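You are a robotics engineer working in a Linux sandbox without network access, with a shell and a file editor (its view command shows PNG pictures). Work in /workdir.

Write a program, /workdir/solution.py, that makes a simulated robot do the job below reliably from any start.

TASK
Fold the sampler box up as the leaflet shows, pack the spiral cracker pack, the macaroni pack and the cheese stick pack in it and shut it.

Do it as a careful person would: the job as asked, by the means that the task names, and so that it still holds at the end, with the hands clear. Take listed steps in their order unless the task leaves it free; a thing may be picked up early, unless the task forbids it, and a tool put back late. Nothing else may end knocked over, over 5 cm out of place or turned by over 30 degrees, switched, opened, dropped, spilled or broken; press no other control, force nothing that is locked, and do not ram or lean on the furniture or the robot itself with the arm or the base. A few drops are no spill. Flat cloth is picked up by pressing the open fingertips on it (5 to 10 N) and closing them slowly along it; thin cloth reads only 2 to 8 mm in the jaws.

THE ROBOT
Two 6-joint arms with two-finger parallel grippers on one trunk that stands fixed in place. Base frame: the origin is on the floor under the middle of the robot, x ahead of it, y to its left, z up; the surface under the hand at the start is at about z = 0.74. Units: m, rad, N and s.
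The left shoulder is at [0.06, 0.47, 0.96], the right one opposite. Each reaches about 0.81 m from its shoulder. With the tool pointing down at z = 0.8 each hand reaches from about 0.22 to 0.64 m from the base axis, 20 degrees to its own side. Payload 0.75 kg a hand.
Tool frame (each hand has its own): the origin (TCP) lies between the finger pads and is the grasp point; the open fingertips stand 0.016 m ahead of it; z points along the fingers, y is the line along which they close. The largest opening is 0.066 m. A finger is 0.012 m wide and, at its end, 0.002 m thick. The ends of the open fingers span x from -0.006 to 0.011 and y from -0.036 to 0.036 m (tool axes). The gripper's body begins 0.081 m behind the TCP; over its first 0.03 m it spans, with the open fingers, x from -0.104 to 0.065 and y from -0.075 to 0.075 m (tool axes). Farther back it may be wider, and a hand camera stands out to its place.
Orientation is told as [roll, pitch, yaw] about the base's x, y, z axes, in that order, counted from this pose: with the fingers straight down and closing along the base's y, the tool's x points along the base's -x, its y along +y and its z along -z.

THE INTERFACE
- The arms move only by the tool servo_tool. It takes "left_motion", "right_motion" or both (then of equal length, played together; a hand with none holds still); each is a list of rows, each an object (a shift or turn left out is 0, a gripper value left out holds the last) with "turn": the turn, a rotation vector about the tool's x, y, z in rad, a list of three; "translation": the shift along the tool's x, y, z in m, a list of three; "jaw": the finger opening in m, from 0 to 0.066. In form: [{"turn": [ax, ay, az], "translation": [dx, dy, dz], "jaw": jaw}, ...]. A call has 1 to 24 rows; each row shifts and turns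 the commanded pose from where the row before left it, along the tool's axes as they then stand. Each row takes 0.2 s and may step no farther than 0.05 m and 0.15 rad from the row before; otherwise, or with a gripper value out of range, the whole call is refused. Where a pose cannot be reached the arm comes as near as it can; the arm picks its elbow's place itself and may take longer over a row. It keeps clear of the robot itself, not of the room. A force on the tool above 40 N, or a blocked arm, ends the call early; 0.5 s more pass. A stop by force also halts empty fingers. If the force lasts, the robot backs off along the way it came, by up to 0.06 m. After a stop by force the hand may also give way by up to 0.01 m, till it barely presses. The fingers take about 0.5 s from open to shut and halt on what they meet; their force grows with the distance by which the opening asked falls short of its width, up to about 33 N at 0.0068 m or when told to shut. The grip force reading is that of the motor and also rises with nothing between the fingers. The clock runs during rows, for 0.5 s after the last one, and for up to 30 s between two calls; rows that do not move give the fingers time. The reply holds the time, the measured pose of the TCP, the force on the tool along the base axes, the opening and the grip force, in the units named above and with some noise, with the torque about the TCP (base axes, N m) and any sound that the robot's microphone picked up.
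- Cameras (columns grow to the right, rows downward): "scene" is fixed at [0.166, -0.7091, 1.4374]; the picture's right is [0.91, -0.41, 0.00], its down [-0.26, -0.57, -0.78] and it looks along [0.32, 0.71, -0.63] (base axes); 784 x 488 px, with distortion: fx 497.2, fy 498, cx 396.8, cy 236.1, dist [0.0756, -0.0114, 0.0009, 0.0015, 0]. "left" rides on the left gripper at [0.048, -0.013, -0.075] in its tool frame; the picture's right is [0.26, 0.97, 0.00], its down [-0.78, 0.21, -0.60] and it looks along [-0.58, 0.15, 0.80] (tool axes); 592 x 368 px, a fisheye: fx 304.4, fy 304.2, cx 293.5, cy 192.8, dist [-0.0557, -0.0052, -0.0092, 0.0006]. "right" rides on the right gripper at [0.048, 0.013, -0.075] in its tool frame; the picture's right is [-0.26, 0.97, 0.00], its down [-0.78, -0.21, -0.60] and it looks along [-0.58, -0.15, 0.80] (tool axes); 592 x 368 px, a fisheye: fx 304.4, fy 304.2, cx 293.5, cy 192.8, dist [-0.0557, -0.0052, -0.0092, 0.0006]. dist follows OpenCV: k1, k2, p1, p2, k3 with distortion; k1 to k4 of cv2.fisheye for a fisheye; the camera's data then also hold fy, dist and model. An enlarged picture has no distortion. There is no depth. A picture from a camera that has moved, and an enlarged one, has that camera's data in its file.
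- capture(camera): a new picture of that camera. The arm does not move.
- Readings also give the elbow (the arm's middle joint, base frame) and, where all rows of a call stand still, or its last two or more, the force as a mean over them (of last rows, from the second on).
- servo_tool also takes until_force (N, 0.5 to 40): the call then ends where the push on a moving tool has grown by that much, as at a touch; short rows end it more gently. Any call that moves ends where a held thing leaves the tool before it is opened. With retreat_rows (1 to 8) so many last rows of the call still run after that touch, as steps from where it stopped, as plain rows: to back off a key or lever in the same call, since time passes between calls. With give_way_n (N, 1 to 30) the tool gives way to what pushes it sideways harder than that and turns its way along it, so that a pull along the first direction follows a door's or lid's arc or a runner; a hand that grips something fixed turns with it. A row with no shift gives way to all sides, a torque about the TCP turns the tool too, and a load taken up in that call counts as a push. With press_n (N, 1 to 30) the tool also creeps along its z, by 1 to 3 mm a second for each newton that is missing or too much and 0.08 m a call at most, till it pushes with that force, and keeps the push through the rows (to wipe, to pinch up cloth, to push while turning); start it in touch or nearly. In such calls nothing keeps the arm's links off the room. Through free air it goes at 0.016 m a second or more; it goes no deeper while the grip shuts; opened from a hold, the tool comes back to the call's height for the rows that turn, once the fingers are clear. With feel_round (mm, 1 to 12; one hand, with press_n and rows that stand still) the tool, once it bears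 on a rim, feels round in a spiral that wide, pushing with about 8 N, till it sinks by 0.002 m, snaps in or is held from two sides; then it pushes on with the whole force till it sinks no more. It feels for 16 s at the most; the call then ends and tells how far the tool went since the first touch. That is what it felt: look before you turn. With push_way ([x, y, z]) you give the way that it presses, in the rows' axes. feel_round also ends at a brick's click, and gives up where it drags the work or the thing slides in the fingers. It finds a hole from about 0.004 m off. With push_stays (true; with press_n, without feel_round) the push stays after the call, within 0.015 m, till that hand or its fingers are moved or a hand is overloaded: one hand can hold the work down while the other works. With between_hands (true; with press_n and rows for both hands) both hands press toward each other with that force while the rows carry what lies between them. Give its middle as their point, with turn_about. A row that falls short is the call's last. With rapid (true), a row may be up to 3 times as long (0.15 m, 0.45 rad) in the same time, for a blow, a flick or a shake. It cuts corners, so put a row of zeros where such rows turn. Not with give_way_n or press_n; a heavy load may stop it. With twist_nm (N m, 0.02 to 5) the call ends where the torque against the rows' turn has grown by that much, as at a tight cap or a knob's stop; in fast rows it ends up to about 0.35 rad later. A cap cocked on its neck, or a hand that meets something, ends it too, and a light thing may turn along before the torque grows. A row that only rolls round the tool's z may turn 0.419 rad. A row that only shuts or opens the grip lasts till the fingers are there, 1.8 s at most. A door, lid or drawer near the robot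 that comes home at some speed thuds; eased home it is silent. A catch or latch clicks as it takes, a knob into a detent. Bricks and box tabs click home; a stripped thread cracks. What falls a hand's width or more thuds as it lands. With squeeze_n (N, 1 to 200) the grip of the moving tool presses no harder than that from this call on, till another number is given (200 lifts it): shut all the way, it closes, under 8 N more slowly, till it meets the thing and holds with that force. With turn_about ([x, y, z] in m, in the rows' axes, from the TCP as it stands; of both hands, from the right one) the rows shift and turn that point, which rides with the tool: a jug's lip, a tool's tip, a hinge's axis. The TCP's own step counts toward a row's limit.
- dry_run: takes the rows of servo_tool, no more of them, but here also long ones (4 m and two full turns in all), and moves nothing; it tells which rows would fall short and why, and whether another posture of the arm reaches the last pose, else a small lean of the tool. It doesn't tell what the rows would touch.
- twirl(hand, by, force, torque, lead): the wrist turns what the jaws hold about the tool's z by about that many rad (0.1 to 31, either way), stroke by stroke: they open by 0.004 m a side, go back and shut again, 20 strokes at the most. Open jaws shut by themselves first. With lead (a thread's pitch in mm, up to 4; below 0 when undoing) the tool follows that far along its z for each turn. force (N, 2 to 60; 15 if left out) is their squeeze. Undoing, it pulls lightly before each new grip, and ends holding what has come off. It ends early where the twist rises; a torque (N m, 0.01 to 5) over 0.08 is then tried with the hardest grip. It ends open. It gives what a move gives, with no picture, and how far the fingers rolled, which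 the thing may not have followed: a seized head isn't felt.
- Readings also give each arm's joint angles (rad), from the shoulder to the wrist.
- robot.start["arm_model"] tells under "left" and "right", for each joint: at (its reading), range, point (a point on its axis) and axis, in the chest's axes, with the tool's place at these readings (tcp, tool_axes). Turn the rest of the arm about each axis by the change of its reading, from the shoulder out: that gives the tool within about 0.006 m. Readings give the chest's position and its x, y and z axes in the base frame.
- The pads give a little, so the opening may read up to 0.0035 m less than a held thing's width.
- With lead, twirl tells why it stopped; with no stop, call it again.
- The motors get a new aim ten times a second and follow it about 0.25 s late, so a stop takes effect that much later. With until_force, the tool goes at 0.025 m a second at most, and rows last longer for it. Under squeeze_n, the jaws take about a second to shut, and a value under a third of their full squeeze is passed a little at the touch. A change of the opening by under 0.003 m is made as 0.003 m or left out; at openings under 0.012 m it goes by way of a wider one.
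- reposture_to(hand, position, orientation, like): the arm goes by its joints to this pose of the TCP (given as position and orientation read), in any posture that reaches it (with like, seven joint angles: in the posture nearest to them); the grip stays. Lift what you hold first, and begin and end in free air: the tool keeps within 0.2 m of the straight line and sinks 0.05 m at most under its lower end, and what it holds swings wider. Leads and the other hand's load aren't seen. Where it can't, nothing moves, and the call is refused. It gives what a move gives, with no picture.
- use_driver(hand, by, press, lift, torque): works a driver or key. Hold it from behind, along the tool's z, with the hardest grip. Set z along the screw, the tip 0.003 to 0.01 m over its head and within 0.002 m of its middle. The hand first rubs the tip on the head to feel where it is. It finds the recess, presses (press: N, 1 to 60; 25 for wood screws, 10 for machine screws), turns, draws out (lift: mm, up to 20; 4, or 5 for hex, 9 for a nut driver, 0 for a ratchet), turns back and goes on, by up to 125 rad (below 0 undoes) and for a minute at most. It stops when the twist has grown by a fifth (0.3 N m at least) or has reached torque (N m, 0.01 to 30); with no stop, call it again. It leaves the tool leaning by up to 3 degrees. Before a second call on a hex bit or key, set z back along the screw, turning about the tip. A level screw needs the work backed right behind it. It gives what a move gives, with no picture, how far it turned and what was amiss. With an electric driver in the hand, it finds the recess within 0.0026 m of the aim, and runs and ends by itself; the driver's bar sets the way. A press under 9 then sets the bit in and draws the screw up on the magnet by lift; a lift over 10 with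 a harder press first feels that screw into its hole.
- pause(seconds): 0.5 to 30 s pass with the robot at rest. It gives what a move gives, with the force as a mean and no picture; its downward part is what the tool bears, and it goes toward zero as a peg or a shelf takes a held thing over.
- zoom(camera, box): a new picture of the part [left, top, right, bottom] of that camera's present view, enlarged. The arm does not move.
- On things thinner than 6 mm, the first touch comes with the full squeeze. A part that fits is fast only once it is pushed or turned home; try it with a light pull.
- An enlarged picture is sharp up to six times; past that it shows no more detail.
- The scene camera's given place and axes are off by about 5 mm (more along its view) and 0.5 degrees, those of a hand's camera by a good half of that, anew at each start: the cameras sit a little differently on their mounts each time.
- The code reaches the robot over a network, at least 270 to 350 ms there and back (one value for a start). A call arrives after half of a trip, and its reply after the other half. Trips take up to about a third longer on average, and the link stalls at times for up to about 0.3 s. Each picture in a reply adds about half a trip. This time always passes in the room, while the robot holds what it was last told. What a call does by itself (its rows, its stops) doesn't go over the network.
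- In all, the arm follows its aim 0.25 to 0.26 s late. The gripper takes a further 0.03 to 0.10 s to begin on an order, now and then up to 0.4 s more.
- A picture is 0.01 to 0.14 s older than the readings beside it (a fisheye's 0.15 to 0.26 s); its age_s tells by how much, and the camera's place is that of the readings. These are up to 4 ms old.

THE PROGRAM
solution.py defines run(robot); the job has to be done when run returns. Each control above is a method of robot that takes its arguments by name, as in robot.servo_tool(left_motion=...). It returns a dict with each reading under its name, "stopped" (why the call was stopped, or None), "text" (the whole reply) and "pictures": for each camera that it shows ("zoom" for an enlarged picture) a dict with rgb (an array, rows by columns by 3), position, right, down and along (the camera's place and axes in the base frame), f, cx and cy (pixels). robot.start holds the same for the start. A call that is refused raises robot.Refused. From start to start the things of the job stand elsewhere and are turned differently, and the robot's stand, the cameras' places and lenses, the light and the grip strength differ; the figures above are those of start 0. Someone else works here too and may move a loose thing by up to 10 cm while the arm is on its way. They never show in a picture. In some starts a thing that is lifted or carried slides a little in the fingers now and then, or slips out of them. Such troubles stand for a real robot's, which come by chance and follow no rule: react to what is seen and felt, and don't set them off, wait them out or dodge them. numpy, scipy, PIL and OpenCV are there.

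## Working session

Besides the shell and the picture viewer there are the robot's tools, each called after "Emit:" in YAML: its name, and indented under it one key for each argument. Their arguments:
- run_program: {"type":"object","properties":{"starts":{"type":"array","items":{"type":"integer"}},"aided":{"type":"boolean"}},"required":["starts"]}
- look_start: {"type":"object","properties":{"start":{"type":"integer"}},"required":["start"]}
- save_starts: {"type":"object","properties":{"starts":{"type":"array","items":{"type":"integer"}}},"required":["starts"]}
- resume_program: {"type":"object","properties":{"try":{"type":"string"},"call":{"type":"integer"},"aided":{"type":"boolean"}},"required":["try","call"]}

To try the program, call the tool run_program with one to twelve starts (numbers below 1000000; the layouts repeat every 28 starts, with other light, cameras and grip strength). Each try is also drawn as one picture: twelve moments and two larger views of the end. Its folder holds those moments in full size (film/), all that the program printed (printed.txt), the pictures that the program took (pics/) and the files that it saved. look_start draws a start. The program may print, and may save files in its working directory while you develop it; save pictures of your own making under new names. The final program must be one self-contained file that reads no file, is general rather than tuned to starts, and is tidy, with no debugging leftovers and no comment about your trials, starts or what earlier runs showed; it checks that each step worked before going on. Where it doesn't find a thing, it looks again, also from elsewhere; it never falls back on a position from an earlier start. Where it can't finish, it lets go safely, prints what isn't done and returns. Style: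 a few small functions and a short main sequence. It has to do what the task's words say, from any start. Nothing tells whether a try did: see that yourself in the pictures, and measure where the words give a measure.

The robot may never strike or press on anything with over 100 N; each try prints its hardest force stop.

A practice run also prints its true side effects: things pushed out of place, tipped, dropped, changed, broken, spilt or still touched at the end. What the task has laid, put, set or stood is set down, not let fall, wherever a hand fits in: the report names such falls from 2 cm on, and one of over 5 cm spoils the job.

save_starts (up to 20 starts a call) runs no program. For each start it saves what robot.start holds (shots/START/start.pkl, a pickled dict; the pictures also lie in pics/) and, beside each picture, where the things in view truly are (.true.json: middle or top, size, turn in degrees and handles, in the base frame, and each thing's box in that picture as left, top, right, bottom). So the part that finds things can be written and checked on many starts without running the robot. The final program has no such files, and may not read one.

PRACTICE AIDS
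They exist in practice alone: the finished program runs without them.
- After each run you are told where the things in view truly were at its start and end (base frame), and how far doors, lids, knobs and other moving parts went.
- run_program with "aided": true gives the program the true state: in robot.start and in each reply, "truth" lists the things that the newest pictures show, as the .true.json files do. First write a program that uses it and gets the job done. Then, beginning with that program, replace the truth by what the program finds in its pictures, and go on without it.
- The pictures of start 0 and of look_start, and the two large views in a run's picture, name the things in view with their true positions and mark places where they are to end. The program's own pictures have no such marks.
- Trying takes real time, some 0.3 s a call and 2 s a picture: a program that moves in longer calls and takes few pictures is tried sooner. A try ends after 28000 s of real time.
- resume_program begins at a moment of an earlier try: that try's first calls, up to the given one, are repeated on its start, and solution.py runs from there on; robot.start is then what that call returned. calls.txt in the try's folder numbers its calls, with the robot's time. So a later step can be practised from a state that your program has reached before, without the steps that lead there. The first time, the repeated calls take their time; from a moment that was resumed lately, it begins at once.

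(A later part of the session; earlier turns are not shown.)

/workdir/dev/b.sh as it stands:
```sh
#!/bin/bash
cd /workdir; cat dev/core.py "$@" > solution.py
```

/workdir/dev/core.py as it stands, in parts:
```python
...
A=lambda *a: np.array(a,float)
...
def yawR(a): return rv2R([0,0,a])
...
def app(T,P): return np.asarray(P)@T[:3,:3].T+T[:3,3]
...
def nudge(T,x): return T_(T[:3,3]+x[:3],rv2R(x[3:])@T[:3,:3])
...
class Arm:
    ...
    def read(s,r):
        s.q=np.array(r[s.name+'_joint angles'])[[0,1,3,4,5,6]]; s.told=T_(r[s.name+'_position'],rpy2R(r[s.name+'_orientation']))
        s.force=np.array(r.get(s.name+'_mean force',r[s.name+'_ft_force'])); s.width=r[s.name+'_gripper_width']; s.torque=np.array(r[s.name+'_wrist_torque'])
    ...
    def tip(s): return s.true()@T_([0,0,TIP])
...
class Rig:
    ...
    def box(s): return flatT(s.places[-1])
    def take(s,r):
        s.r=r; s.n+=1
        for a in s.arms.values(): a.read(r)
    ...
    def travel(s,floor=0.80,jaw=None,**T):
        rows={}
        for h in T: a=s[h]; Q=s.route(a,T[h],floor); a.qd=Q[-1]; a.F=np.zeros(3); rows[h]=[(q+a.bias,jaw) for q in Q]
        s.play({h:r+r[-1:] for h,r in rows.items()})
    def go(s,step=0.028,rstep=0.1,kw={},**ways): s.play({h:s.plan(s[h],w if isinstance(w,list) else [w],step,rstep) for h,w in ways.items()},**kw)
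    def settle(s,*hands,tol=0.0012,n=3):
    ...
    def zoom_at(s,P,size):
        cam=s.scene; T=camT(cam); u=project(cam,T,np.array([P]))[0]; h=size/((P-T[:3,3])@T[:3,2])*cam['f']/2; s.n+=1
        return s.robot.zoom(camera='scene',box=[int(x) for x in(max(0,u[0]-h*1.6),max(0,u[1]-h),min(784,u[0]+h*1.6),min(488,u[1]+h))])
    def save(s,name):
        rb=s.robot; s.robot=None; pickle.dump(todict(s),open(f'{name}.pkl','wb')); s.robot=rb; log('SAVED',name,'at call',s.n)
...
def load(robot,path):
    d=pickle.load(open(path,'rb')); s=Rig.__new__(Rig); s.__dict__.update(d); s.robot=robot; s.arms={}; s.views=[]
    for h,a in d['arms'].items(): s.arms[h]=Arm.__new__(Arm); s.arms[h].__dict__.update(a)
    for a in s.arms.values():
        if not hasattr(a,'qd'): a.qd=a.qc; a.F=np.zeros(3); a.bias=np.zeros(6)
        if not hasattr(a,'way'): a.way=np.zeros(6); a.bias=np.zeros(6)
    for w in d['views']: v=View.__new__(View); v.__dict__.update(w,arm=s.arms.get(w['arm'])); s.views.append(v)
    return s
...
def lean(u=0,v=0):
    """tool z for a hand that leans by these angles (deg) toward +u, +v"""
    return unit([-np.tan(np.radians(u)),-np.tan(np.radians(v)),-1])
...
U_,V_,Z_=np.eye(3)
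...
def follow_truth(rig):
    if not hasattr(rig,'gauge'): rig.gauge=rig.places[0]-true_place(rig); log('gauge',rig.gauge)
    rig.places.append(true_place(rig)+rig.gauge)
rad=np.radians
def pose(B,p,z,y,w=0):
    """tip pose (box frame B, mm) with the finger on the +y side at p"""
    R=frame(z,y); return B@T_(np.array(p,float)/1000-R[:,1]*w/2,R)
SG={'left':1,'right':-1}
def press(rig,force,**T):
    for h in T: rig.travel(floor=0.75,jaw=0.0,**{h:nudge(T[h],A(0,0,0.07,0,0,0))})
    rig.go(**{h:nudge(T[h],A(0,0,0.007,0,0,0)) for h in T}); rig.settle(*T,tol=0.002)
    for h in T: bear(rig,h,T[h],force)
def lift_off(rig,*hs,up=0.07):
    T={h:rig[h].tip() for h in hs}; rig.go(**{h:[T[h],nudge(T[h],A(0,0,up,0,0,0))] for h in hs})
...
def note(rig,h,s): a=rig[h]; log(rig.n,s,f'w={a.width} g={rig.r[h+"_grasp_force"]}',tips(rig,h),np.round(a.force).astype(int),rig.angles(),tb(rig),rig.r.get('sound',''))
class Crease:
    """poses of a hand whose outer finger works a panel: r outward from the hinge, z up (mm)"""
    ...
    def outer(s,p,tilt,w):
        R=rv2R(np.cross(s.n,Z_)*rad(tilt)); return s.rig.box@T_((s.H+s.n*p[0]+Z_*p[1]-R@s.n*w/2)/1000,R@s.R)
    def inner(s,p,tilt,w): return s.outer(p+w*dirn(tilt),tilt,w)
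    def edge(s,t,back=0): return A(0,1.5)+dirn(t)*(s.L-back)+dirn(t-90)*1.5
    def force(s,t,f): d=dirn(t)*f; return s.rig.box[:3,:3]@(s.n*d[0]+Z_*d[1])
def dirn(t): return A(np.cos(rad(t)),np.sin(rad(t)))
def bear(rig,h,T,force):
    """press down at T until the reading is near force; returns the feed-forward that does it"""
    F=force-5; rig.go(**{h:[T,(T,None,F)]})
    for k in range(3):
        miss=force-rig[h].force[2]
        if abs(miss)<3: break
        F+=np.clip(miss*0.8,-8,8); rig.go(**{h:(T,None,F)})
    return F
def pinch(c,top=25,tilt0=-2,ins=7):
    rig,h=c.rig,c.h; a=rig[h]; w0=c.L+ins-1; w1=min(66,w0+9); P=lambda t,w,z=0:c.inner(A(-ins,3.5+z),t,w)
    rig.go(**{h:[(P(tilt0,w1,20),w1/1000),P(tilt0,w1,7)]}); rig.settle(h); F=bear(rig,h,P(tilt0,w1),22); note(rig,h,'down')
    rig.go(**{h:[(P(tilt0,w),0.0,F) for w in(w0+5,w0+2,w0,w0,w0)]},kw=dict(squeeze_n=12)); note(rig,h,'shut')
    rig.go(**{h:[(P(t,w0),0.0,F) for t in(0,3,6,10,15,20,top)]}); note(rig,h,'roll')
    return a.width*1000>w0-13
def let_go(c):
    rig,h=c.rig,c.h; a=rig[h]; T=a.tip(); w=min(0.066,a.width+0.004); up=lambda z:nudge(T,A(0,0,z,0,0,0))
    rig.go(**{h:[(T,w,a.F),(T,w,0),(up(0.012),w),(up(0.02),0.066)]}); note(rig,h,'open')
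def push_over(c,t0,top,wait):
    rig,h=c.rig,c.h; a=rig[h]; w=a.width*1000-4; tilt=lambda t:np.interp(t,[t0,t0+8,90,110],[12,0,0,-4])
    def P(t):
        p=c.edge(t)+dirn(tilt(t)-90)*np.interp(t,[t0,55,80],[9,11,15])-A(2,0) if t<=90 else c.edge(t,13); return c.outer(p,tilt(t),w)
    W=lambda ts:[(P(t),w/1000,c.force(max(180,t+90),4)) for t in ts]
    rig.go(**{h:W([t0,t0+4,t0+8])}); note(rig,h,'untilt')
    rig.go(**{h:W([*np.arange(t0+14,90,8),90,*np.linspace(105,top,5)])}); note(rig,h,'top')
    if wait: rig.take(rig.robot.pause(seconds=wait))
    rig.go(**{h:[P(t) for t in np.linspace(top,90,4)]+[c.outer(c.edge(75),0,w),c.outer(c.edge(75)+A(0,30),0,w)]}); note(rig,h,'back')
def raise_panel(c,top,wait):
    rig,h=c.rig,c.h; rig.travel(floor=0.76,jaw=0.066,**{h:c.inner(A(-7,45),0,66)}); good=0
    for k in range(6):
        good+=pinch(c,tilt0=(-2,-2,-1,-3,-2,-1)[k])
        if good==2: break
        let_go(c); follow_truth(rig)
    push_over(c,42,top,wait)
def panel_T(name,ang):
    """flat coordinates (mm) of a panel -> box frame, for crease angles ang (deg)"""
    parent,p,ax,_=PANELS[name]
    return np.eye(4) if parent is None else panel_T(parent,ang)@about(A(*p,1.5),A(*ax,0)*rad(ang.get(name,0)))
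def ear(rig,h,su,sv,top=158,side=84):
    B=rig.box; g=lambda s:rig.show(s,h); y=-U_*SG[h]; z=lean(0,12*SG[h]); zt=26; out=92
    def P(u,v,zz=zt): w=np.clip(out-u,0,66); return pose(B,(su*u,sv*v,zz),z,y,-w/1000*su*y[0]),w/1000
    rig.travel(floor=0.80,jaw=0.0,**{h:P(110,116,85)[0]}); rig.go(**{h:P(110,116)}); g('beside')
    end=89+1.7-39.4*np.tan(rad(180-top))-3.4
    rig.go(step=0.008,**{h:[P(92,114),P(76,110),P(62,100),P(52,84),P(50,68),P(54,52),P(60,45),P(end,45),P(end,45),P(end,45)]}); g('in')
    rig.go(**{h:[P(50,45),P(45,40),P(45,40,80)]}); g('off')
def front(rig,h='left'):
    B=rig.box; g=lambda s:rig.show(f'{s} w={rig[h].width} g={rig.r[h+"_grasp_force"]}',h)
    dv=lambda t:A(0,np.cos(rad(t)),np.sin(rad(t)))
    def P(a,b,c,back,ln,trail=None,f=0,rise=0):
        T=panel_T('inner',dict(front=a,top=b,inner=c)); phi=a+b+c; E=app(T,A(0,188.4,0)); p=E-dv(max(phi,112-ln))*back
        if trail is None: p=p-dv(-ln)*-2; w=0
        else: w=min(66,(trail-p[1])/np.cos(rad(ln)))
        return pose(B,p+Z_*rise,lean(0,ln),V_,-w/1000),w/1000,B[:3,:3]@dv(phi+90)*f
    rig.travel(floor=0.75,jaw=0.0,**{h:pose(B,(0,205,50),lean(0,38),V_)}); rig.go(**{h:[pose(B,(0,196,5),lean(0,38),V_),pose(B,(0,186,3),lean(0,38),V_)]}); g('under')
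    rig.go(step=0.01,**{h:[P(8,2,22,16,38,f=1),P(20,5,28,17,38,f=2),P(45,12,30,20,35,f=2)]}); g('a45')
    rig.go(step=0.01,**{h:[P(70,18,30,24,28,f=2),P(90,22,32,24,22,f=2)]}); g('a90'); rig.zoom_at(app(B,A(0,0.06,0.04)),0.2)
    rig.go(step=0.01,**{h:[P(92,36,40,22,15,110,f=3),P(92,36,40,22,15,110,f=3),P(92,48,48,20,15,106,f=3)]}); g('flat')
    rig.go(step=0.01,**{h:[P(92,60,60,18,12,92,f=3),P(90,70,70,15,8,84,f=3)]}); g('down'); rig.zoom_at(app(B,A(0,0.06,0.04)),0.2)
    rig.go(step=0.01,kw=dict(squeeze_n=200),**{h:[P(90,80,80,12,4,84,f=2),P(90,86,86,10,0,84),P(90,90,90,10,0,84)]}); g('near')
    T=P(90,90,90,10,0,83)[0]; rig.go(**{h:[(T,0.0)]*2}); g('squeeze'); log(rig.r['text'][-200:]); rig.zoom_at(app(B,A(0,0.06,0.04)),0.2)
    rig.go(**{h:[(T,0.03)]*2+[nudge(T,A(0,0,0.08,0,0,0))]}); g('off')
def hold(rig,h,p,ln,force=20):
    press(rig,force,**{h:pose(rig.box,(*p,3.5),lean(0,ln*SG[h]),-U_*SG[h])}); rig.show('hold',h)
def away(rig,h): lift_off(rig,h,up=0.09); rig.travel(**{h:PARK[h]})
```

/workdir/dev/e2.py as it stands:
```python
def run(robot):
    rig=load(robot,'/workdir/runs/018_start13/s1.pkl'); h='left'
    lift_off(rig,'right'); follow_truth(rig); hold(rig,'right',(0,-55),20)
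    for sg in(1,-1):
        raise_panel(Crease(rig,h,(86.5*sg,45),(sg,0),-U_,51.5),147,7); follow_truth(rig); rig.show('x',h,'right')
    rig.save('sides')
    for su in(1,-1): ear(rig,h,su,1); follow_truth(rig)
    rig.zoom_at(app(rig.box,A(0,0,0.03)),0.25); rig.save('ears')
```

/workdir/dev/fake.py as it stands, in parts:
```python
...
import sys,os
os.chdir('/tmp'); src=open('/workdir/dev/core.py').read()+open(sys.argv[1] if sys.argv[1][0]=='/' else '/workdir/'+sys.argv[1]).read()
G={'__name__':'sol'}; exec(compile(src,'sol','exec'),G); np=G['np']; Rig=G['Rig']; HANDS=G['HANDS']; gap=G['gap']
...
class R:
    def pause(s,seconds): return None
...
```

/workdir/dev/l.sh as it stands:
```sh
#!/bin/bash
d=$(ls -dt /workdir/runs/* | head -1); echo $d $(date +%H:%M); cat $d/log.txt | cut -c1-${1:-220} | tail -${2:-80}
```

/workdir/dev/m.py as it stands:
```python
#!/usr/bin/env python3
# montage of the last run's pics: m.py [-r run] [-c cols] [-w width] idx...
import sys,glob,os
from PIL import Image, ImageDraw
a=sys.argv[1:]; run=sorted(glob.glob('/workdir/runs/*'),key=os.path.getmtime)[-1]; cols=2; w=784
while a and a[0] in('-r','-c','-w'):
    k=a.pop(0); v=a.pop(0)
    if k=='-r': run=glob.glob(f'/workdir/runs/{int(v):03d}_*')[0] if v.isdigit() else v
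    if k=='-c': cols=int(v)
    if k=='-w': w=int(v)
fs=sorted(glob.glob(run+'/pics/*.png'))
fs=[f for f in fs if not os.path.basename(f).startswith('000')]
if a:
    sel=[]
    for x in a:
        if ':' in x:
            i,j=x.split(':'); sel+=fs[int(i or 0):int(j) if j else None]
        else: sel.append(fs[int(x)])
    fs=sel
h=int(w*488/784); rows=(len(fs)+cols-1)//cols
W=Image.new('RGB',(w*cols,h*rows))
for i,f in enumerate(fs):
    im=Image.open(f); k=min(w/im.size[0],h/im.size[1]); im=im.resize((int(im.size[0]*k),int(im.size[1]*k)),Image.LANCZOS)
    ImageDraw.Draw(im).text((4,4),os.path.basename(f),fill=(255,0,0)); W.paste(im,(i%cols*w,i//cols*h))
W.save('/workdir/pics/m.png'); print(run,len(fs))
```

```bash
cd /workdir && python3 - <<'EOF'
s=open('dev/core.py').read()
a=s.index('def bear('); b=s.index('def pinch(')
s=s[:a]+'''def bear(rig,h,T,force):
    """press down at T until the reading is near force; returns the feed-forward that does it"""
    F=force-9; rig.go(**{h:[T,(T,None,F)]})
    for k in range(3):
        miss=force-rig[h].force[2]
        if miss<2.5: break
        F+=min(miss,8); rig.go(**{h:(T,None,F)})
    return F
'''+s[b:]
a=s.index('def push_over('); b=s.index('def panel_T')
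s=s[:a]+'''def push_over(c,t0,top,wait):
    rig,h=c.rig,c.h; w=66; e0=c.edge(t0)[1]-4; tilt=lambda t:np.interp(t,[90,110],[0,-4])
    def P(t): return c.outer(c.edge(t)-A(0,np.interp(t,[55,80],[e0,15])) if t<=90 else c.edge(t,13),tilt(t),w)
    W=lambda ts:[(P(t),w/1000,c.force(max(180,t+90),4)) for t in ts]
    rig.go(**{h:[c.outer(A(c.L+7,40),10,w),c.outer(A(c.L+6,9),0,w)]}); rig.settle(h); note(rig,h,'beside')
    rig.go(**{h:[c.outer(A(c.L+2,4.5),0,w)]+W([t0,t0,*np.arange(t0+4,55,5)])}); note(rig,h,'half')
    rig.go(**{h:W([60,70,80,90,*np.linspace(105,top,5)])}); note(rig,h,'top')
    if wait: rig.take(rig.robot.pause(seconds=wait))
    rig.go(**{h:[P(t) for t in np.linspace(top,90,4)]+[c.outer(c.edge(75),0,w),c.outer(c.edge(75)+A(0,30),0,w)]}); note(rig,h,'back')
def raise_panel(c,top,wait):
    rig,h=c.rig,c.h; rig.travel(floor=0.76,jaw=0.066,**{h:c.inner(A(-7,45),0,66)}); good=0
    for k in range(6):
        good+=pinch(c,top=(24,30)[good],tilt0=(-2.3,-2.3,-1.5,-3,-2,-1)[k]); let_go(c); follow_truth(rig)
        if good==2: break
    push_over(c,18,top,wait)
'''+s[b:]
s=s.replace("def press(rig,force,**T):","def press(rig,force,jaw=0.0,**T):").replace("rig.travel(floor=0.75,jaw=0.0,**{h:nudge(T[h],A(0,0,0.07,0,0,0))})","rig.travel(floor=0.75,jaw=jaw,**{h:nudge(T[h],A(0,0,0.07,0,0,0))})")
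s=s.replace("def hold(rig,h,p,ln,force=20):\n    press(rig,force,","def hold(rig,h,p,ln,force=24):\n    press(rig,force,0.066,")
open('dev/core.py','w').write(s)
EOF
python3 dev/fake.py dev/e2.py; dev/b.sh dev/e2.py
```

```text
-- sides 268
-- ears 290
```

Emit:
resume_program:
  try: "runs/018_start13"
  call: 54
  aided: true

```text
start 13: the program ran to its end; ended at 248 s after 68 calls; force stops 0; side effects: sampler is still touched; picture: runs/032_start13/film.png
truly, at the start (base frame, m): sampler box middle [0.411, 0.001, 0.741], turned -179.0 degrees; spiral cracker pack middle [0.624, 0.186, 0.754], turned 34.0 degrees; sampler box inside top [0.411, -0.001, 0.743], turned -179.0 degrees; macaroni pack middle [0.476, 0.299, 0.754], turned 73.0 degrees; cheese stick pack middle [0.37, -0.385, 0.754], turned -119.0 degrees; sampler box right back ear middle [0.301, -0.107, 0.741], turned to 0.0 degrees (shut 90.0, open 0.0); sampler box back wall middle [0.413, -0.106, 0.741], turned to -0.0 degrees (shut 90.0, open 0.0); sampler box right side middle [0.299, -0.001, 0.741], turned to 0.0 degrees (shut 90.0, open 0.0); sampler box right lid wing middle [0.312, -0.213, 0.741], turned to 0.0 degrees (shut 90.0, open 0.0); sampler box lid middle [0.414, -0.208, 0.741], turned to 0.0 degrees (shut 90.0, open 0.0); sampler box right front ear middle [0.298, 0.107, 0.741], turned to -0.0 degrees (shut 90.0, open 0.0); sampler box inner wall middle [0.409, 0.166, 0.741], turned to -0.0 degrees (shut 90.0, open 0.0); sampler box wall top middle [0.409, 0.137, 0.741], turned to -0.0 degrees (shut 90.0, open 0.0); sampler box front wall middle [0.41, 0.108, 0.741], turned to -0.0 degrees (shut 90.0, open 0.0); sampler box left back ear middle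 [0.525, -0.104, 0.741], turned to 0.0 degrees (shut 90.0, open 0.0); sampler box leaflet middle [0.641, -0.124, 0.89], turned -90.0 degrees
truly, at the end (base frame, m): sampler box middle [0.406, 0.043, 0.741], turned 180.0 degrees; spiral cracker pack middle [0.624, 0.186, 0.754], turned 34.0 degrees; sampler box inside top [0.406, 0.041, 0.743], turned 180.0 degrees; macaroni pack middle [0.476, 0.299, 0.754], turned 73.0 degrees; cheese stick pack middle [0.37, -0.385, 0.754], turned -119.0 degrees; sampler box back wall middle [0.406, -0.064, 0.742], turned to 0.4 degrees (shut 90.0, open 0.0); sampler box right side middle [0.315, 0.044, 0.767], turned to 78.1 degrees (shut 90.0, open 0.0); sampler box right front ear middle [0.315, 0.151, 0.767], turned to 0.2 degrees (shut 90.0, open 0.0); sampler box left back ear middle [0.497, -0.064, 0.766], turned to -0.7 degrees (shut 90.0, open 0.0); sampler box right back ear middle [0.313, -0.063, 0.766], turned to -1.2 degrees (shut 90.0, open 0.0); sampler box left side middle [0.498, 0.043, 0.767], turned to 79.5 degrees (shut 90.0, open 0.0); sampler box front wall middle [0.407, 0.15, 0.742], turned to -0.0 degrees (shut 90.0, open 0.0); sampler box lid middle [0.405, -0.166, 0.742], turned to -0.4 degrees (shut 90.0, open 0.0); sampler box wall top middle [0.407, 0.179, 0.742], turned to 0.3 degrees (shut 90.0, open 0.0); sampler box inner wall middle [0.407, 0.208, 0.742], turned to 1.3 degrees (shut 90.0, open 0.0); sampler box left lid wing middle [0.507, -0.17, 0.742], turned to 0.3 degrees (shut 90.0, open 0.0)
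truly, parts that move: sampler box right back ear turns from 90 (shut) to 0 (open) degrees: 0 at the start, -8.2 to 3.6 on the way, -1.2 at the end; sampler box back wall turns from 90 (shut) to 0 (open) degrees: -0 at the start, -0 to 3.9 on the way, 0.4 at the end; sampler box right side turns from 90 (shut) to 0 (open) degrees: 0 at the start, 0 to 132.7 on the way, 78.1 at the end; sampler box right lid wing turns from 90 (shut) to 0 (open) degrees: 0 at the start, 0 to 0.3 on the way, 0.2 at the end; sampler box lid turns from 90 (shut) to 0 (open) degrees: 0 at the start, -0.4 to 0 on the way, -0.4 at the end; sampler box right front ear turns from 90 (shut) to 0 (open) degrees: -0 at the start, -0.1 to 0.3 on the way, 0.2 at the end; sampler box inner wall turns from 90 (shut) to 0 (open) degrees: -0 at the start, -0 to 1.4 on the way, 1.3 at the end; sampler box wall top turns from 90 (shut) to 0 (open) degrees: -0 at the start, -0.2 to 0.7 on the way, 0.3 at the end
```

```bash
cd /workdir && dev/l.sh 200 50
```

```text
/workdir/runs/032_start13 18:02
61 hold t=117 | r [  0.1 -56.2   2.3] c[-14  -9 -24] F[ 2  3 24] |  ([0.398, 0.05, 0.741], 180.0) 
66 down w=0.0658 g=0.0 [144.5  45.4  -0.1] [78.8 45.2  2.6] [ 2 -2 20]  ([0.398, 0.05], 180.0) 
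67 shut w=0.0564 g=9.9 [136.2  45.9   1.1] [79.9 45.4  3.4] [ 7 -5 13]  ([0.398, 0.05], 180.0) 
68 roll w=0.0421 g=0.1 [120.2  46.3  20.6] [81.6 46.3  3.8] [ 6 -5  9] F.side=4 ([0.398, 0.05], 180.0) 
69 open w=0.066 g=0.0 [129.8  46.6  47.8] [69.4 46.2 21.2] [ 3 -3 -3] F.side=4 ([0.398, 0.05], 180.0) 
73 down w=0.0653 g=0.1 [145.   45.    0.3] [79.8 45.1  3. ] [ 3 -3 25] F.side=4 ([0.398, 0.05], 180.0) 
74 shut w=0.0554 g=10.1 [135.7  44.6   1.3] [80.4 44.5  3.6] [ 4 -3 15] F.side=4 ([0.398, 0.05], 180.0) 
75 roll w=0.0478 g=9.5 [129.9  45.8  23.7] [86.3 45.8  4.1] [11 -7 10] F.side=31 ([0.398, 0.05], 180.0) 
76 open w=0.0658 g=0.1 [140.   52.8  37.9] [79.6 52.1 11.8] [ 3 -2 -9] back=4 F.backear=3 F.side=10 N.backear=4 ([0.394, 0.052], -178.0) 
79 down w=0.0655 g=0.1 [145.9  45.9   1.3] [80.4 45.8  2.7] [ 2  0 21] F.side=10 N.backear=1 ([0.394, 0.052], -178.0) 
80 shut w=0.0536 g=9.9 [134.7  46.8   0.9] [81.1 46.6  2.6] [ 2 -1 16] F.side=10 N.backear=1 ([0.394, 0.052], -178.0) 
81 roll w=0.0471 g=9.5 [126.8  45.7  28.1] [85.9 45.1  4.7] [ 8 -7 10] F.side=42 N.backear=1 ([0.394, 0.052], -178.0) 
82 open w=0.0658 g=0.0 [135.4  50.2  50.4] [78.  49.2 18.1] [ 1  0 -3] F.side=16 N.backear=1 ([0.394, 0.052], -178.0) 
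83 beside w=0.0658 g=0.0 [144.9  45.3   9.8] [79.1 45.3  9.4] [-8  5  2] F.side=16 N.backear=1 ([0.394, 0.052], -178.0) 
84 half w=0.066 g=0.4 [121.1  45.2  26.7] [55.1 44.9 26.5] [11 -6 -2] F.side=46 N.backear=1 ([0.394, 0.052], -178.0) 
85 top w=0.066 g=0.3 [60.1 45.  27.3] [-5.8 44.7 31. ] [ 8 -4  5] F.backear=-2 F.side=135 N.backear=1 ([0.394, 0.052], -178.0) 
87 back w=0.0658 g=0.1 [102.1  46.   78.3] [36.3 45.8 78.3] [ 0  0 -4] F.backear=-1 F.frontear=-1 F.side=80 N.backear=1 ([0.394, 0.052], -178.0) 
87 x t=174 | l [69.3 45.8 78.3] c[2 1 6] F[ 0  0 -4] | r [ -1.1 -57.6   1.5] c[-11 -10 -24] F[-1  0 24] | F.backear=-1 F.frontear=-1 F.side=80 N.backear=1 ([0.394, 0.052, 0.741], -178.0) 
94 down w=0.0658 g=0.1 [-76.7  42.3   3.4] [-142.4   42.9    0.1] [ 0 -5 25] F.backear=-1 F.side=80 N.backear=1 ([0.394, 0.052], -178.0) 
95 shut w=0.0655 g=9.5 [-76.2  42.8   3.1] [-141.7   43.7    0.2] [-5  4 25] F.backear=-1 F.side=80 N.backear=1 ([0.394, 0.052], -178.0) 
96 roll w=0.059 g=7.6 [-77.8  43.    3.8] [-131.7   43.9   27.7] [-6  4 25] F.backear=-1 F.side=80 N.backear=1 N.side=31 ([0.394, 0.052], -178.0) 
97 open w=0.066 g=0.2 [-72.2  42.   20.9] [-132.7   42.9   47.4] [-2  0 -4] F.backear=-1 F.side=80 N.backear=1 N.side=10 ([0.394, 0.052], -178.0) 
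102 down w=0.0658 g=0.1 [-79.6  46.2   2.8] [-145.3   46.9   -0.2] [-3  4 22] F.backear=-1 F.side=80 N.backear=1 N.side=10 ([0.394, 0.052], -178.0) 
103 shut w=0.0629 g=9.4 [-79.6  46.3   2.5] [-142.5   47.3    0.1] [-8  9 26] F.backear=-1 F.side=80 N.backear=1 N.side=10 ([0.394, 0.052], -178.0) 
104 roll w=0.0512 g=8.2 [-84.   46.3   3.8] [-128.    46.8   29.9] [-8  8 23] F.backear=-1 F.side=80 N.backear=1 N.side=45 ([0.394, 0.052], -178.0) 
105 open w=0.066 g=0.0 [-76.5  45.7  17.6] [-133.4   46.6   51. ] [ 3 -3 -3] F.backear=-1 F.side=80 N.backear=1 N.side=19 ([0.394, 0.051], -178.0) 
109 beside w=0.066 g=0.0 [-80.   44.3   8.2] [-146.    44.7    8.5] [ 2 -3 -2] F.backear=-1 F.side=80 N.backear=1 N.side=19 ([0.394, 0.051], -178.0) 
110 half w=0.066 g=0.0 [-57.   41.8  28.5] [-123.    42.9   28.5] [-5 -1 -4] F.backear=-1 F.side=80 N.backear=1 N.side=47 ([0.394, 0.051], -178.0) 
111 top w=0.066 g=0.4 [ 1.8 40.5 32.7] [-64.1  41.5  28.8] [-14  12  18] F.backear=-1 F.frontear=-1 F.side=80 N.backear=-8 N.side=132 ([0.394, 0.051], -179.0) 
113 back w=0.066 g=0.1 [-36.4  44.   80. ] [-102.4   43.9   80.1] [ 0  1 -3] F.backear=-1 F.side=80 N.side=78 ([0.395, 0.051], -179.0) 
113 x t=225 | l [-70.7  43.6  80. ] c[-1  0  2] F[ 0  1 -3] | r [  0.  -57.2   2.6] c[-13  -9 -25] F[ 0  0 24] | F.backear=-1 F.side=80 N.side=78 ([0.395, 0.051, 0.741], -179.0) 
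SAVED sides at call 113
115 beside t=230 | l [108.4 113.9  24.3] c[1 0 4] F[0 0 1] | F.backear=-1 F.frontear=1 F.side=80 N.side=78 ([0.395, 0.051, 0.741], -179.0) 
116 in t=235 | l [86.7 46.2 28.5] c[-6 -3  0] F[-4  5  3] | inner=1 F.side=114 N.side=78 ([0.394, 0.05, 0.741], -178.0) 
117 off t=236 | l [63.9 36.  76.2] c[3 2 6] F[-1  0 -3] | inner=1 F.side=80 N.side=78 ([0.394, 0.051, 0.741], -178.0) 
119 beside t=241 | l [-111.4  114.5   27.7] c[0 1 0] F[ 1 -1  2] | inner=1 F.side=80 N.side=78 ([0.394, 0.051, 0.741], -178.0) 
120 in t=246 | l [-83.8  44.5  26.6] c[1 0 1] F[ 2 -3 -2] | inner=1 F.side=80 N.backear=-1 N.side=108 ([0.406, 0.043, 0.741], 180.0) 
121 off t=247 | l [-70.6  37.6  79.2] c[0 2 2] F[-1  1 -3] | inner=1 F.side=80 N.backear=-1 N.side=79 ([0.406, 0.043, 0.741], 180.0) 
SAVED ears at call 122
```

```bash
cd /workdir && python3 - <<'EOF'
s=open('dev/core.py').read()
a=s.index('def ear('); b=s.index('def front(')
s=s[:a]+'''def ear(rig,h,su,sv,top=152,wait=6):
    a=rig[h]; name=('far' if su>0 else 'near'); n=name+('_front' if sv>0 else '_back'); turn=su*sv
    def P(t,side=86,z=0):
        p=app(panel_T(n,{name:side,n:t}),A(su*114,sv*120,1.5)); y=yawR(rad(t)*turn)@U_*turn
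        return pose(rig.box,p+Z_*z,lean(-4*(su>0),5*SG[h]),y)
    rig.travel(floor=0.80,jaw=0.03,**{h:P(0,81,50)}); rig.go(**{h:P(0,81)}); note(rig,h,'astride')
    rig.go(**{h:[(P(0,84),0.0)]*2+[P(0)]*2},kw=dict(squeeze_n=20)); note(rig,h,'grip')
    rig.go(rstep=0.11,**{h:[P(t) for t in np.linspace(0,top,25)]}); note(rig,h,'turned')
    if wait: rig.take(rig.robot.pause(seconds=wait))
    rig.go(rstep=0.11,**{h:[P(t) for t in np.linspace(top,92,11)]+[(P(92),0.02)]*3+[P(92,86,50)]}); note(rig,h,'off')
'''+s[b:]
a=s.index('def let_go('); b=s.index('def push_over(')
s=s[:a]+'''def let_go(c):
    rig,h=c.rig,c.h; a=rig[h]; T=a.tip(); w=min(0.066,a.width+0.009); U=nudge(T,np.r_[T[:3,1]*np.sign(T[:3,1]@rig.box[:3,:3]@c.n)*(w-a.width)/2,0,0,0]); up=lambda z:nudge(U,A(0,0,z,0,0,0))
    rig.go(**{h:[(T,0.0,a.F/2),(U,w,2),(up(0.002),w),(up(0.004),w),(up(0.012),w),(up(0.02),0.066)]}); note(rig,h,'open')
'''+s[b:]
s=s.replace("F=bear(rig,h,P(tilt0,w1),22)","F=bear(rig,h,P(tilt0,w1),28)").replace("press(rig,force,0.066,","press(rig,force,0.044,").replace("def pinch(c,top=25,tilt0=-2,ins=7)","def pinch(c,top=25,tilt0=-2,ins=8)")
open('dev/core.py','w').write(s)
EOF
cat > dev/e2.py <<'EOF'
def run(robot):
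    rig=load(robot,'/workdir/runs/032_start13/sides.pkl'); h='left'
    lift_off(rig,'right'); follow_truth(rig); hold(rig,'right',(0,-150),15)
    for su in(1,-1): ear(rig,h,su,1); follow_truth(rig)
    rig.zoom_at(app(rig.box,A(0,0,0.03)),0.25); rig.save('ears')
    away(rig,'right'); hold(rig,'left',(0,150),15)
    for su in(1,-1): ear(rig,'right',su,-1); follow_truth(rig)
    away(rig,'right'); rig.zoom_at(app(rig.box,A(0,0,0.03)),0.25); rig.save('ears4')
EOF
python3 dev/fake.py dev/e2.py; dev/b.sh dev/e2.py
```

```text
-- ears 278
UNREACHABLE right [0.4586 0.0093 0.7706] 0.0112 [ 0.9   1.18  0.47 -0.06  1.34  1.88]
UNREACHABLE right [0.4625 0.0118 0.7703] 0.0428 [ 0.89  1.18  0.38 -0.05  1.39  1.99]
UNREACHABLE right [0.4625 0.0118 0.7703] 0.0428 [ 0.89  1.18  0.38 -0.05  1.39  1.99]
UNREACHABLE right [0.4588 0.0095 0.7706] 0.0129 [ 0.9   1.18  0.47 -0.06  1.34  1.89]
-- ears4 342
```

```bash
cd /workdir && sed -i 's/lean(-4\*(su>0),5\*SG\[h\]),y)/lean(-6*(su>0),7*SG[h]),y)/' dev/core.py && python3 dev/fake.py dev/e2.py; dev/b.sh dev/e2.py
```

```text
-- ears 276
-- ears4 338
```

Emit:
resume_program:
  try: "runs/032_start13"
  call: 113
  aided: true

```text
start 13: the program ran to its end; ended at 373 s after 45 calls; force stops 0; side effects: sampler inner is still touched; picture: runs/033_start13/film.png
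truly, at the start (base frame, m): sampler box middle [0.411, 0.001, 0.741], turned -179.0 degrees; spiral cracker pack middle [0.624, 0.186, 0.754], turned 34.0 degrees; sampler box inside top [0.411, -0.001, 0.743], turned -179.0 degrees; macaroni pack middle [0.476, 0.299, 0.754], turned 73.0 degrees; cheese stick pack middle [0.37, -0.385, 0.754], turned -119.0 degrees; sampler box right back ear middle [0.301, -0.107, 0.741], turned to 0.0 degrees (shut 90.0, open 0.0); sampler box back wall middle [0.413, -0.106, 0.741], turned to -0.0 degrees (shut 90.0, open 0.0); sampler box right side middle [0.299, -0.001, 0.741], turned to 0.0 degrees (shut 90.0, open 0.0); sampler box right lid wing middle [0.312, -0.213, 0.741], turned to 0.0 degrees (shut 90.0, open 0.0); sampler box lid middle [0.414, -0.208, 0.741], turned to 0.0 degrees (shut 90.0, open 0.0); sampler box right front ear middle [0.298, 0.107, 0.741], turned to -0.0 degrees (shut 90.0, open 0.0); sampler box inner wall middle [0.409, 0.166, 0.741], turned to -0.0 degrees (shut 90.0, open 0.0); sampler box wall top middle [0.409, 0.137, 0.741], turned to -0.0 degrees (shut 90.0, open 0.0); sampler box front wall middle [0.41, 0.108, 0.741], turned to -0.0 degrees (shut 90.0, open 0.0); sampler box left back ear middle [0.525, -0.104, 0.741], turned to 0.0 degrees (shut 90.0, open 0.0); sampler box leaflet middle [0.641, -0.124, 0.89], turned -90.0 degrees
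truly, at the end (base frame, m): sampler box middle [0.394, 0.05, 0.742], turned -179.0 degrees; spiral cracker pack middle [0.624, 0.186, 0.754], turned 34.0 degrees; sampler box inside top [0.394, 0.048, 0.743], turned -179.0 degrees; macaroni pack middle [0.476, 0.299, 0.754], turned 73.0 degrees; cheese stick pack middle [0.37, -0.385, 0.754], turned -119.0 degrees; sampler box inner wall middle [0.39, 0.215, 0.741], turned to 1.0 degrees (shut 90.0, open 0.0); sampler box wall top middle [0.391, 0.186, 0.741], turned to 0.2 degrees (shut 90.0, open 0.0); sampler box front wall middle [0.391, 0.157, 0.742], turned to -1.5 degrees (shut 90.0, open 0.0); sampler box left front ear middle [0.454, 0.13, 0.773], turned to 88.1 degrees (shut 90.0, open 0.0); sampler box right front ear middle [0.329, 0.127, 0.773], turned to 89.5 degrees (shut 90.0, open 0.0); sampler box left side middle [0.485, 0.052, 0.767], turned to 79.9 degrees (shut 90.0, open 0.0); sampler box right side middle [0.302, 0.048, 0.767], turned to 78.5 degrees (shut 90.0, open 0.0); sampler box left back ear middle [0.458, -0.027, 0.772], turned to 90.6 degrees (shut 90.0, open 0.0); sampler box right back ear middle [0.332, -0.029, 0.772], turned to 90.3 degrees (shut 90.0, open 0.0); sampler box back wall middle [0.396, -0.057, 0.742], turned to 0.4 degrees (shut 90.0, open 0.0); sampler box lid flap middle [0.4, -0.256, 0.742], turned to 0.1 degrees (shut 90.0, open 0.0)
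truly, parts that move: sampler box right back ear turns from 90 (shut) to 0 (open) degrees: 0 at the start, -8.2 to 152.9 on the way, 90.3 at the end; sampler box back wall turns from 90 (shut) to 0 (open) degrees: -0 at the start, -5.3 to 3.9 on the way, 0.4 at the end; sampler box right side turns from 90 (shut) to 0 (open) degrees: 0 at the start, 0 to 132.7 on the way, 78.5 at the end; sampler box right lid wing turns from 90 (shut) to 0 (open) degrees: 0 at the start, 0 to 0.3 on the way, 0.3 at the end; sampler box lid turns from 90 (shut) to 0 (open) degrees: 0 at the start, -0.3 to 4.1 on the way, -0 at the end; sampler box right front ear turns from 90 (shut) to 0 (open) degrees: -0 at the start, -0.1 to 151.6 on the way, 89.5 at the end; sampler box inner wall turns from 90 (shut) to 0 (open) degrees: -0 at the start, -0 to 2.2 on the way, 1 at the end; sampler box wall top turns from 90 (shut) to 0 (open) degrees: -0 at the start, -0.3 to 1.2 on the way, 0.2 at the end
```

```bash
cd /workdir && dev/l.sh 220 50; python3 dev/m.py -w 600 -2:
```

```text
/workdir/runs/033_start13 18:07
119 hold t=234 | r [  -1.3 -150.2    1.9] c[-13  -5 -19] F[-1  0 22] | F.backear=-1 N.side=78 ([0.395, 0.05, 0.741], -179.0) 
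122 astride w=0.0302 g=0.1 [ 72.3 115.   27.5] [102.4 115.3  30.4] [ 1 -2  2] F.backear=-1 F.frontear=-1 F.side=80 ([0.395, 0.05], -179.0) 
123 grip w=0.0023 g=15.9 [ 83.5 115.8  26.9] [ 85.8 115.8  27.1] [ 5 -3  0] F.backear=-1 F.side=93 ([0.395, 0.05], -179.0) 
125 turned w=0.0031 g=17.9 [66.4 40.6 27.3] [63.6 42.1 26.9] [-9  7 -1] back=-5 front=1 F.backear=-1 F.frontear=152 F.side=91 lid=4 ([0.395, 0.051], -179.0) 
127 off w=0.02 g=0.0 [44.  63.9 79.8] [43.7 83.7 77.3] [-1  0 -3] back=-1 F.backear=-1 F.frontear=90 F.side=80 lid=1 ([0.395, 0.051], -179.0) 
129 astride w=0.0302 g=0.1 [-75.8 117.8  30.6] [-106.   117.9   30.5] [1 0 2] back=-1 F.backear=-1 lid=1 N.side=78 ([0.395, 0.051], -179.0) 
130 grip w=0.0021 g=18.0 [-88.  116.7  30.6] [-90.1 116.7  30.6] [-1  2  2] F.backear=-1 N.side=89 ([0.394, 0.051], -178.0) 
132 turned w=0.0021 g=17.8 [-69.   40.1  31. ] [-67.2  41.1  30.9] [0 2 4] back=-2 F.backear=-1 F.frontear=90 lid=2 N.frontear=152 N.side=92 ([0.394, 0.051], -178.0) 
134 off w=0.02 g=0.0 [-48.9  63.8  83.1] [-48.1  83.6  80.5] [ 0  0 -3] back=-1 F.backear=-1 F.frontear=90 lid=1 N.frontear=90 N.side=78 ([0.394, 0.051], -178.0) 
SAVED ears at call 135
141 hold t=308 | l [ -0.7 150.5   3.4] c[-13  13 -20] F[-2  1 26] | back=-1 F.backear=-1 F.frontear=90 F.side=80 N.frontear=90 N.side=78 ([0.394, 0.051, 0.742], -178.0) 
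143 astride w=0.0299 g=0.0 [ 101.6 -114.5   32.6] [  71.8 -114.5   29.6] [0 1 2] back=-1 F.backear=-1 F.frontear=90 F.side=80 N.frontear=90 ([0.394, 0.051], -178.0) 
144 grip w=0.0026 g=17.2 [  87.5 -114.    30. ] [  84.9 -113.9   29.8] [7 8 0] F.frontear=88 F.side=92 N.frontear=90 ([0.394, 0.051], -178.0) 
146 turned w=0.0029 g=19.5 [ 65.9 -44.8  28.4] [ 68.5 -43.4  28.8] [-10 -13   4] front=-3 inner=1 F.backear=153 F.frontear=88 F.side=92 N.frontear=90 N.side=78 ([0.393, 0.05], -179.0) 
148 off w=0.02 g=0.0 [ 44.1 -86.7  75. ] [ 44.4 -66.8  77.3] [ 0  0 -3] front=-2 inner=1 F.backear=91 F.frontear=88 F.side=80 N.frontear=90 N.side=78 ([0.394, 0.05], -179.0) 
150 astride w=0.0299 g=0.0 [-106.3 -120.    28.6] [ -76.4 -119.9   28.9] [0 1 2] front=-2 inner=1 F.backear=91 F.frontear=88 N.frontear=90 N.side=78 ([0.394, 0.05], -179.0) 
151 grip w=0.0021 g=18.6 [ -89.2 -118.4   29.5] [ -87.1 -118.4   29.5] [-3 -4  1] front=-1 inner=1 F.backear=91 F.frontear=88 N.frontear=90 N.side=88 ([0.394, 0.05], -179.0) 
153 turned w=0.0029 g=18.5 [-68.5 -38.   32.2] [-71.1 -36.7  32.3] [-1 -2  2] back=1 front=-4 inner=2 F.backear=91 F.frontear=88 F.side=80 N.backear=152 N.frontear=90 N.side=86 walltop=1 ([0.394, 0.05], -179.0) 
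155 off w=0.02 g=0.0 [-48.7 -86.9  77.8] [-49.6 -67.1  80.1] [ 0  1 -3] front=-2 inner=1 F.backear=91 F.frontear=88 N.backear=90 N.frontear=90 N.side=78 ([0.394, 0.05], -179.0) 
SAVED ears4 at call 158
/workdir/runs/033_start13 2
```

View /workdir/pics/m.png

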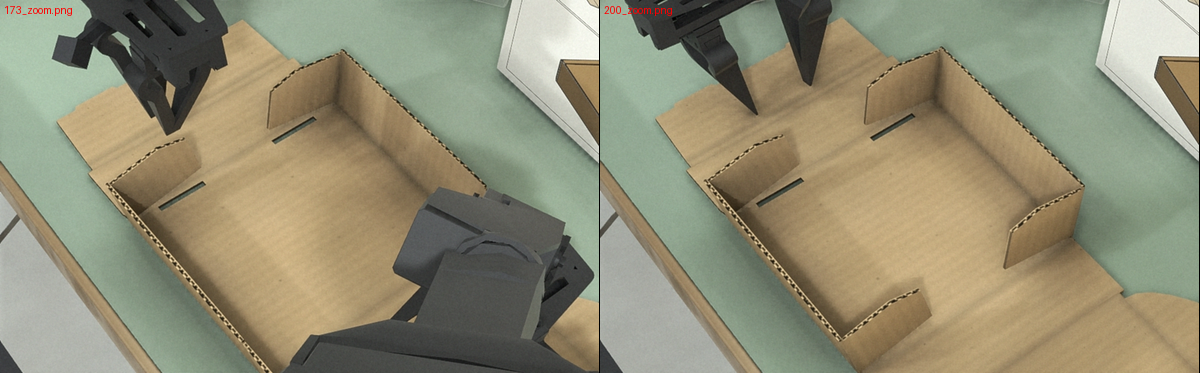

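```bash
cd /workdir && python3 - <<'EOF'
s=open('dev/core.py').read()
a=s.index('def push_over('); b=s.index('def panel_T')
s=s[:a]+'''def stand_up(c,t0=18):
    """the outer finger takes the creased panel's edge along its arc till the panel stands"""
    rig,h=c.rig,c.h; w=66; e0=c.edge(t0)[1]-4
    W=lambda ts:[(c.outer(c.edge(t)-A(0,np.interp(t,[55,80],[e0,16])),0,w),w/1000,c.force(180,4 if t<65 else 2)) for t in ts]
    rig.go(**{h:[c.outer(A(c.L+7,40),10,w),c.outer(A(c.L+6,9),0,w)]}); rig.settle(h); note(rig,h,'beside')
    rig.go(**{h:[c.outer(A(c.L+2,4.5),0,w)]+W([t0,t0,*np.arange(t0+4,55,5),60,70,80,90])}); note(rig,h,'up')
def push_over(c,top,wait):
    rig,h=c.rig,c.h; w=66; P=lambda t:c.outer(c.edge(t,13),-4,w)
    rig.go(**{h:[(P(t),w/1000,c.force(t+90,4)) for t in np.linspace(105,top,5)]}); note(rig,h,'top')
    if wait: rig.take(rig.robot.pause(seconds=wait))
    rig.go(**{h:[P(t) for t in np.linspace(top,90,4)]+[c.outer(c.edge(75),0,w),c.outer(c.edge(75)+A(0,30),0,w)]}); note(rig,h,'back')
def crease(c):
    rig,h=c.rig,c.h; rig.travel(floor=0.76,jaw=0.066,**{h:c.inner(A(-7,65),0,66)}); good=0
    for k in range(6):
        good+=pinch(c,top=(24,30)[good],tilt0=(-2.3,-2.3,-1.5,-3,-2,-1)[k]); let_go(c); follow_truth(rig)
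        if good==2: break
'''+s[b:]
a=s.index('def front('); b=s.index('def hold(')
s=s[:a]+'''def front_point(a,rel,back,z=0): return app(panel_T('inner',dict(front=a,top=rel/2,inner=rel/2)),A(0,188.4-back,z))
def front_up(rig,h='left'):
    c=Crease(rig,h,(0,137),(0,1),V_,51.4,lv=0); crease(c); stand_up(c)
    p=front_point(0,90,16); rig.go(**{h:[(pose(rig.box,p,-Z_,V_,w/1000),w/1000) for w in(55,44,33,22,11,3,0,0,0)]},kw=dict(squeeze_n=20)); note(rig,h,'grip')
    P=lambda a,rel:pose(rig.box,front_point(a,rel,16,1.5),lean(0,90-a-rel),V_)
    rig.go(**{h:[P(a,90-a*0.75) for a in np.linspace(0,92,13)]}); note(rig,h,'front')
    rig.take(rig.robot.pause(seconds=6))
    rig.go(**{h:[P(a,21+(92-a)*0.3) for a in np.linspace(92,54,5)]+[(P(54,32),0.02)]*3+[nudge(P(54,32),A(0,0,0.035,0,0,0))]}); note(rig,h,'off')
def roll_over(rig,h='left'):
    def P(a,rel,ln,trail,back=18,out=0):
        p=front_point(a,rel,back,-out); w=(trail-p[1])/np.cos(rad(ln)) if trail else 56
        return pose(rig.box,p,lean(0,ln),V_,-w/1000),w/1000
    T,w=P(52,32,25,0,out=14); rig.go(**{h:[(nudge(T,A(0,0,0.05,0,0,0)),w),(T,w)]}); rig.settle(h); note(rig,h,'outside')
    rig.go(step=0.012,**{h:[P(52,32,25,0),P(70,48,25,0),P(85,70,25,0)]}); note(rig,h,'lean')
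    rig.go(step=0.008,**{h:[P(90,90,25,98),P(90,105,25,90),P(90,120,22,85)]}); note(rig,h,'over'); rig.zoom_at(app(rig.box,A(0,0.06,0.04)),0.2)
    rig.go(step=0.005,**{h:[P(90,135,18,83,16),P(90,150,12,83,14),P(90,165,5,83,12)]},kw=dict(squeeze_n=200)); note(rig,h,'down')
    T=P(90,180,0,83,12)[0]; rig.go(**{h:[(T,0.0)]*4}); note(rig,h,'squeeze'); rig.zoom_at(app(rig.box,A(0,0.06,0.04)),0.2)
    rig.go(**{h:[(T,0.03)]*3+[nudge(T,A(0,0,0.08,0,0,0))]}); note(rig,h,'off')
'''+s[b:]
open('dev/core.py','w').write(s)
EOF
cat > dev/e2.py <<'EOF'
def run(robot):
    rig=load(robot,'/workdir/runs/033_start13/ears4.pkl'); h='left'
    away(rig,h); follow_truth(rig); hold(rig,'right',(0,-50),25)
    front_up(rig); follow_truth(rig); rig.save('fup'); roll_over(rig); rig.save('front')
EOF
python3 dev/fake.py dev/e2.py; dev/b.sh dev/e2.py
```

```text
-- fup 465
-- front 477
```

Emit:
resume_program:
  try: "runs/033_start13"
  call: 158
  aided: true

```text
start 13: the program ran to its end; ended at 458 s after 42 calls; force stops 0; side effects: sampler is still touched; sampler right back ear is still touched; picture: runs/034_start13/film.png
truly, at the start (base frame, m): sampler box middle [0.411, 0.001, 0.741], turned -179.0 degrees; spiral cracker pack middle [0.624, 0.186, 0.754], turned 34.0 degrees; sampler box inside top [0.411, -0.001, 0.743], turned -179.0 degrees; macaroni pack middle [0.476, 0.299, 0.754], turned 73.0 degrees; cheese stick pack middle [0.37, -0.385, 0.754], turned -119.0 degrees; sampler box right back ear middle [0.301, -0.107, 0.741], turned to 0.0 degrees (shut 90.0, open 0.0); sampler box back wall middle [0.413, -0.106, 0.741], turned to -0.0 degrees (shut 90.0, open 0.0); sampler box right side middle [0.299, -0.001, 0.741], turned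 to 0.0 degrees (shut 90.0, open 0.0); sampler box right lid wing middle [0.312, -0.213, 0.741], turned to 0.0 degrees (shut 90.0, open 0.0); sampler box lid middle [0.414, -0.208, 0.741], turned to 0.0 degrees (shut 90.0, open 0.0); sampler box right front ear middle [0.298, 0.107, 0.741], turned to -0.0 degrees (shut 90.0, open 0.0); sampler box inner wall middle [0.409, 0.166, 0.741], turned to -0.0 degrees (shut 90.0, open 0.0); sampler box wall top middle [0.409, 0.137, 0.741], turned to -0.0 degrees (shut 90.0, open 0.0); sampler box front wall middle [0.41, 0.108, 0.741], turned to -0.0 degrees (shut 90.0, open 0.0); sampler box left back ear middle [0.525, -0.104, 0.741], turned to 0.0 degrees (shut 90.0, open 0.0); sampler box leaflet middle [0.641, -0.124, 0.89], turned -90.0 degrees
truly, at the end (base frame, m): sampler box middle [0.403, 0.05, 0.741], turned -178.0 degrees; spiral cracker pack middle [0.624, 0.186, 0.754], turned 34.0 degrees; sampler box inside top [0.403, 0.048, 0.743], turned -178.0 degrees; macaroni pack middle [0.476, 0.299, 0.754], turned 73.0 degrees; cheese stick pack middle [0.37, -0.385, 0.754], turned -119.0 degrees; sampler box back wall middle [0.406, -0.057, 0.741], turned to 0.2 degrees (shut 90.0, open 0.0); sampler box right back ear middle [0.337, -0.046, 0.771], turned to 56.2 degrees (shut 90.0, open 0.0); sampler box left back ear middle [0.47, -0.026, 0.773], turned to 90.6 degrees (shut 90.0, open 0.0); sampler box left front ear middle [0.464, 0.131, 0.773], turned to 88.0 degrees (shut 90.0, open 0.0); sampler box right front ear middle [0.337, 0.126, 0.773], turned to 89.4 degrees (shut 90.0, open 0.0); sampler box right side middle [0.311, 0.047, 0.766], turned to 77.3 degrees (shut 90.0, open 0.0); sampler box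 front wall middle [0.4, 0.157, 0.742], turned to -0.0 degrees (shut 90.0, open 0.0); sampler box left side middle [0.495, 0.053, 0.766], turned to 76.9 degrees (shut 90.0, open 0.0); sampler box wall top middle [0.399, 0.186, 0.742], turned to 1.7 degrees (shut 90.0, open 0.0); sampler box inner wall middle [0.398, 0.214, 0.745], turned to 6.0 degrees (shut 90.0, open 0.0); sampler box lid middle [0.409, -0.159, 0.742], turned to -0.2 degrees (shut 90.0, open 0.0)
truly, parts that move: sampler box right back ear turns from 90 (shut) to 0 (open) degrees: 0 at the start, -0.7 to 152.9 on the way, 56.2 at the end; sampler box back wall turns from 90 (shut) to 0 (open) degrees: -0 at the start, -5.3 to 1.1 on the way, 0.2 at the end; sampler box right side turns from 90 (shut) to 0 (open) degrees: 0 at the start, 0 to 92.2 on the way, 77.3 at the end; sampler box right lid wing turns from 90 (shut) to 0 (open) degrees: 0 at the start, 0 to 0.3 on the way, 0.3 at the end; sampler box lid turns from 90 (shut) to 0 (open) degrees: 0 at the start, -0.3 to 4.1 on the way, -0.2 at the end; sampler box right front ear turns from 90 (shut) to 0 (open) degrees: -0 at the start, -0.1 to 151.6 on the way, 89.4 at the end; sampler box inner wall turns from 90 (shut) to 0 (open) degrees: -0 at the start, -0 to 22.2 on the way, 6 at the end; sampler box wall top turns from 90 (shut) to 0 (open) degrees: -0 at the start, -0.3 to 16 on the way, 1.7 at the end
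```

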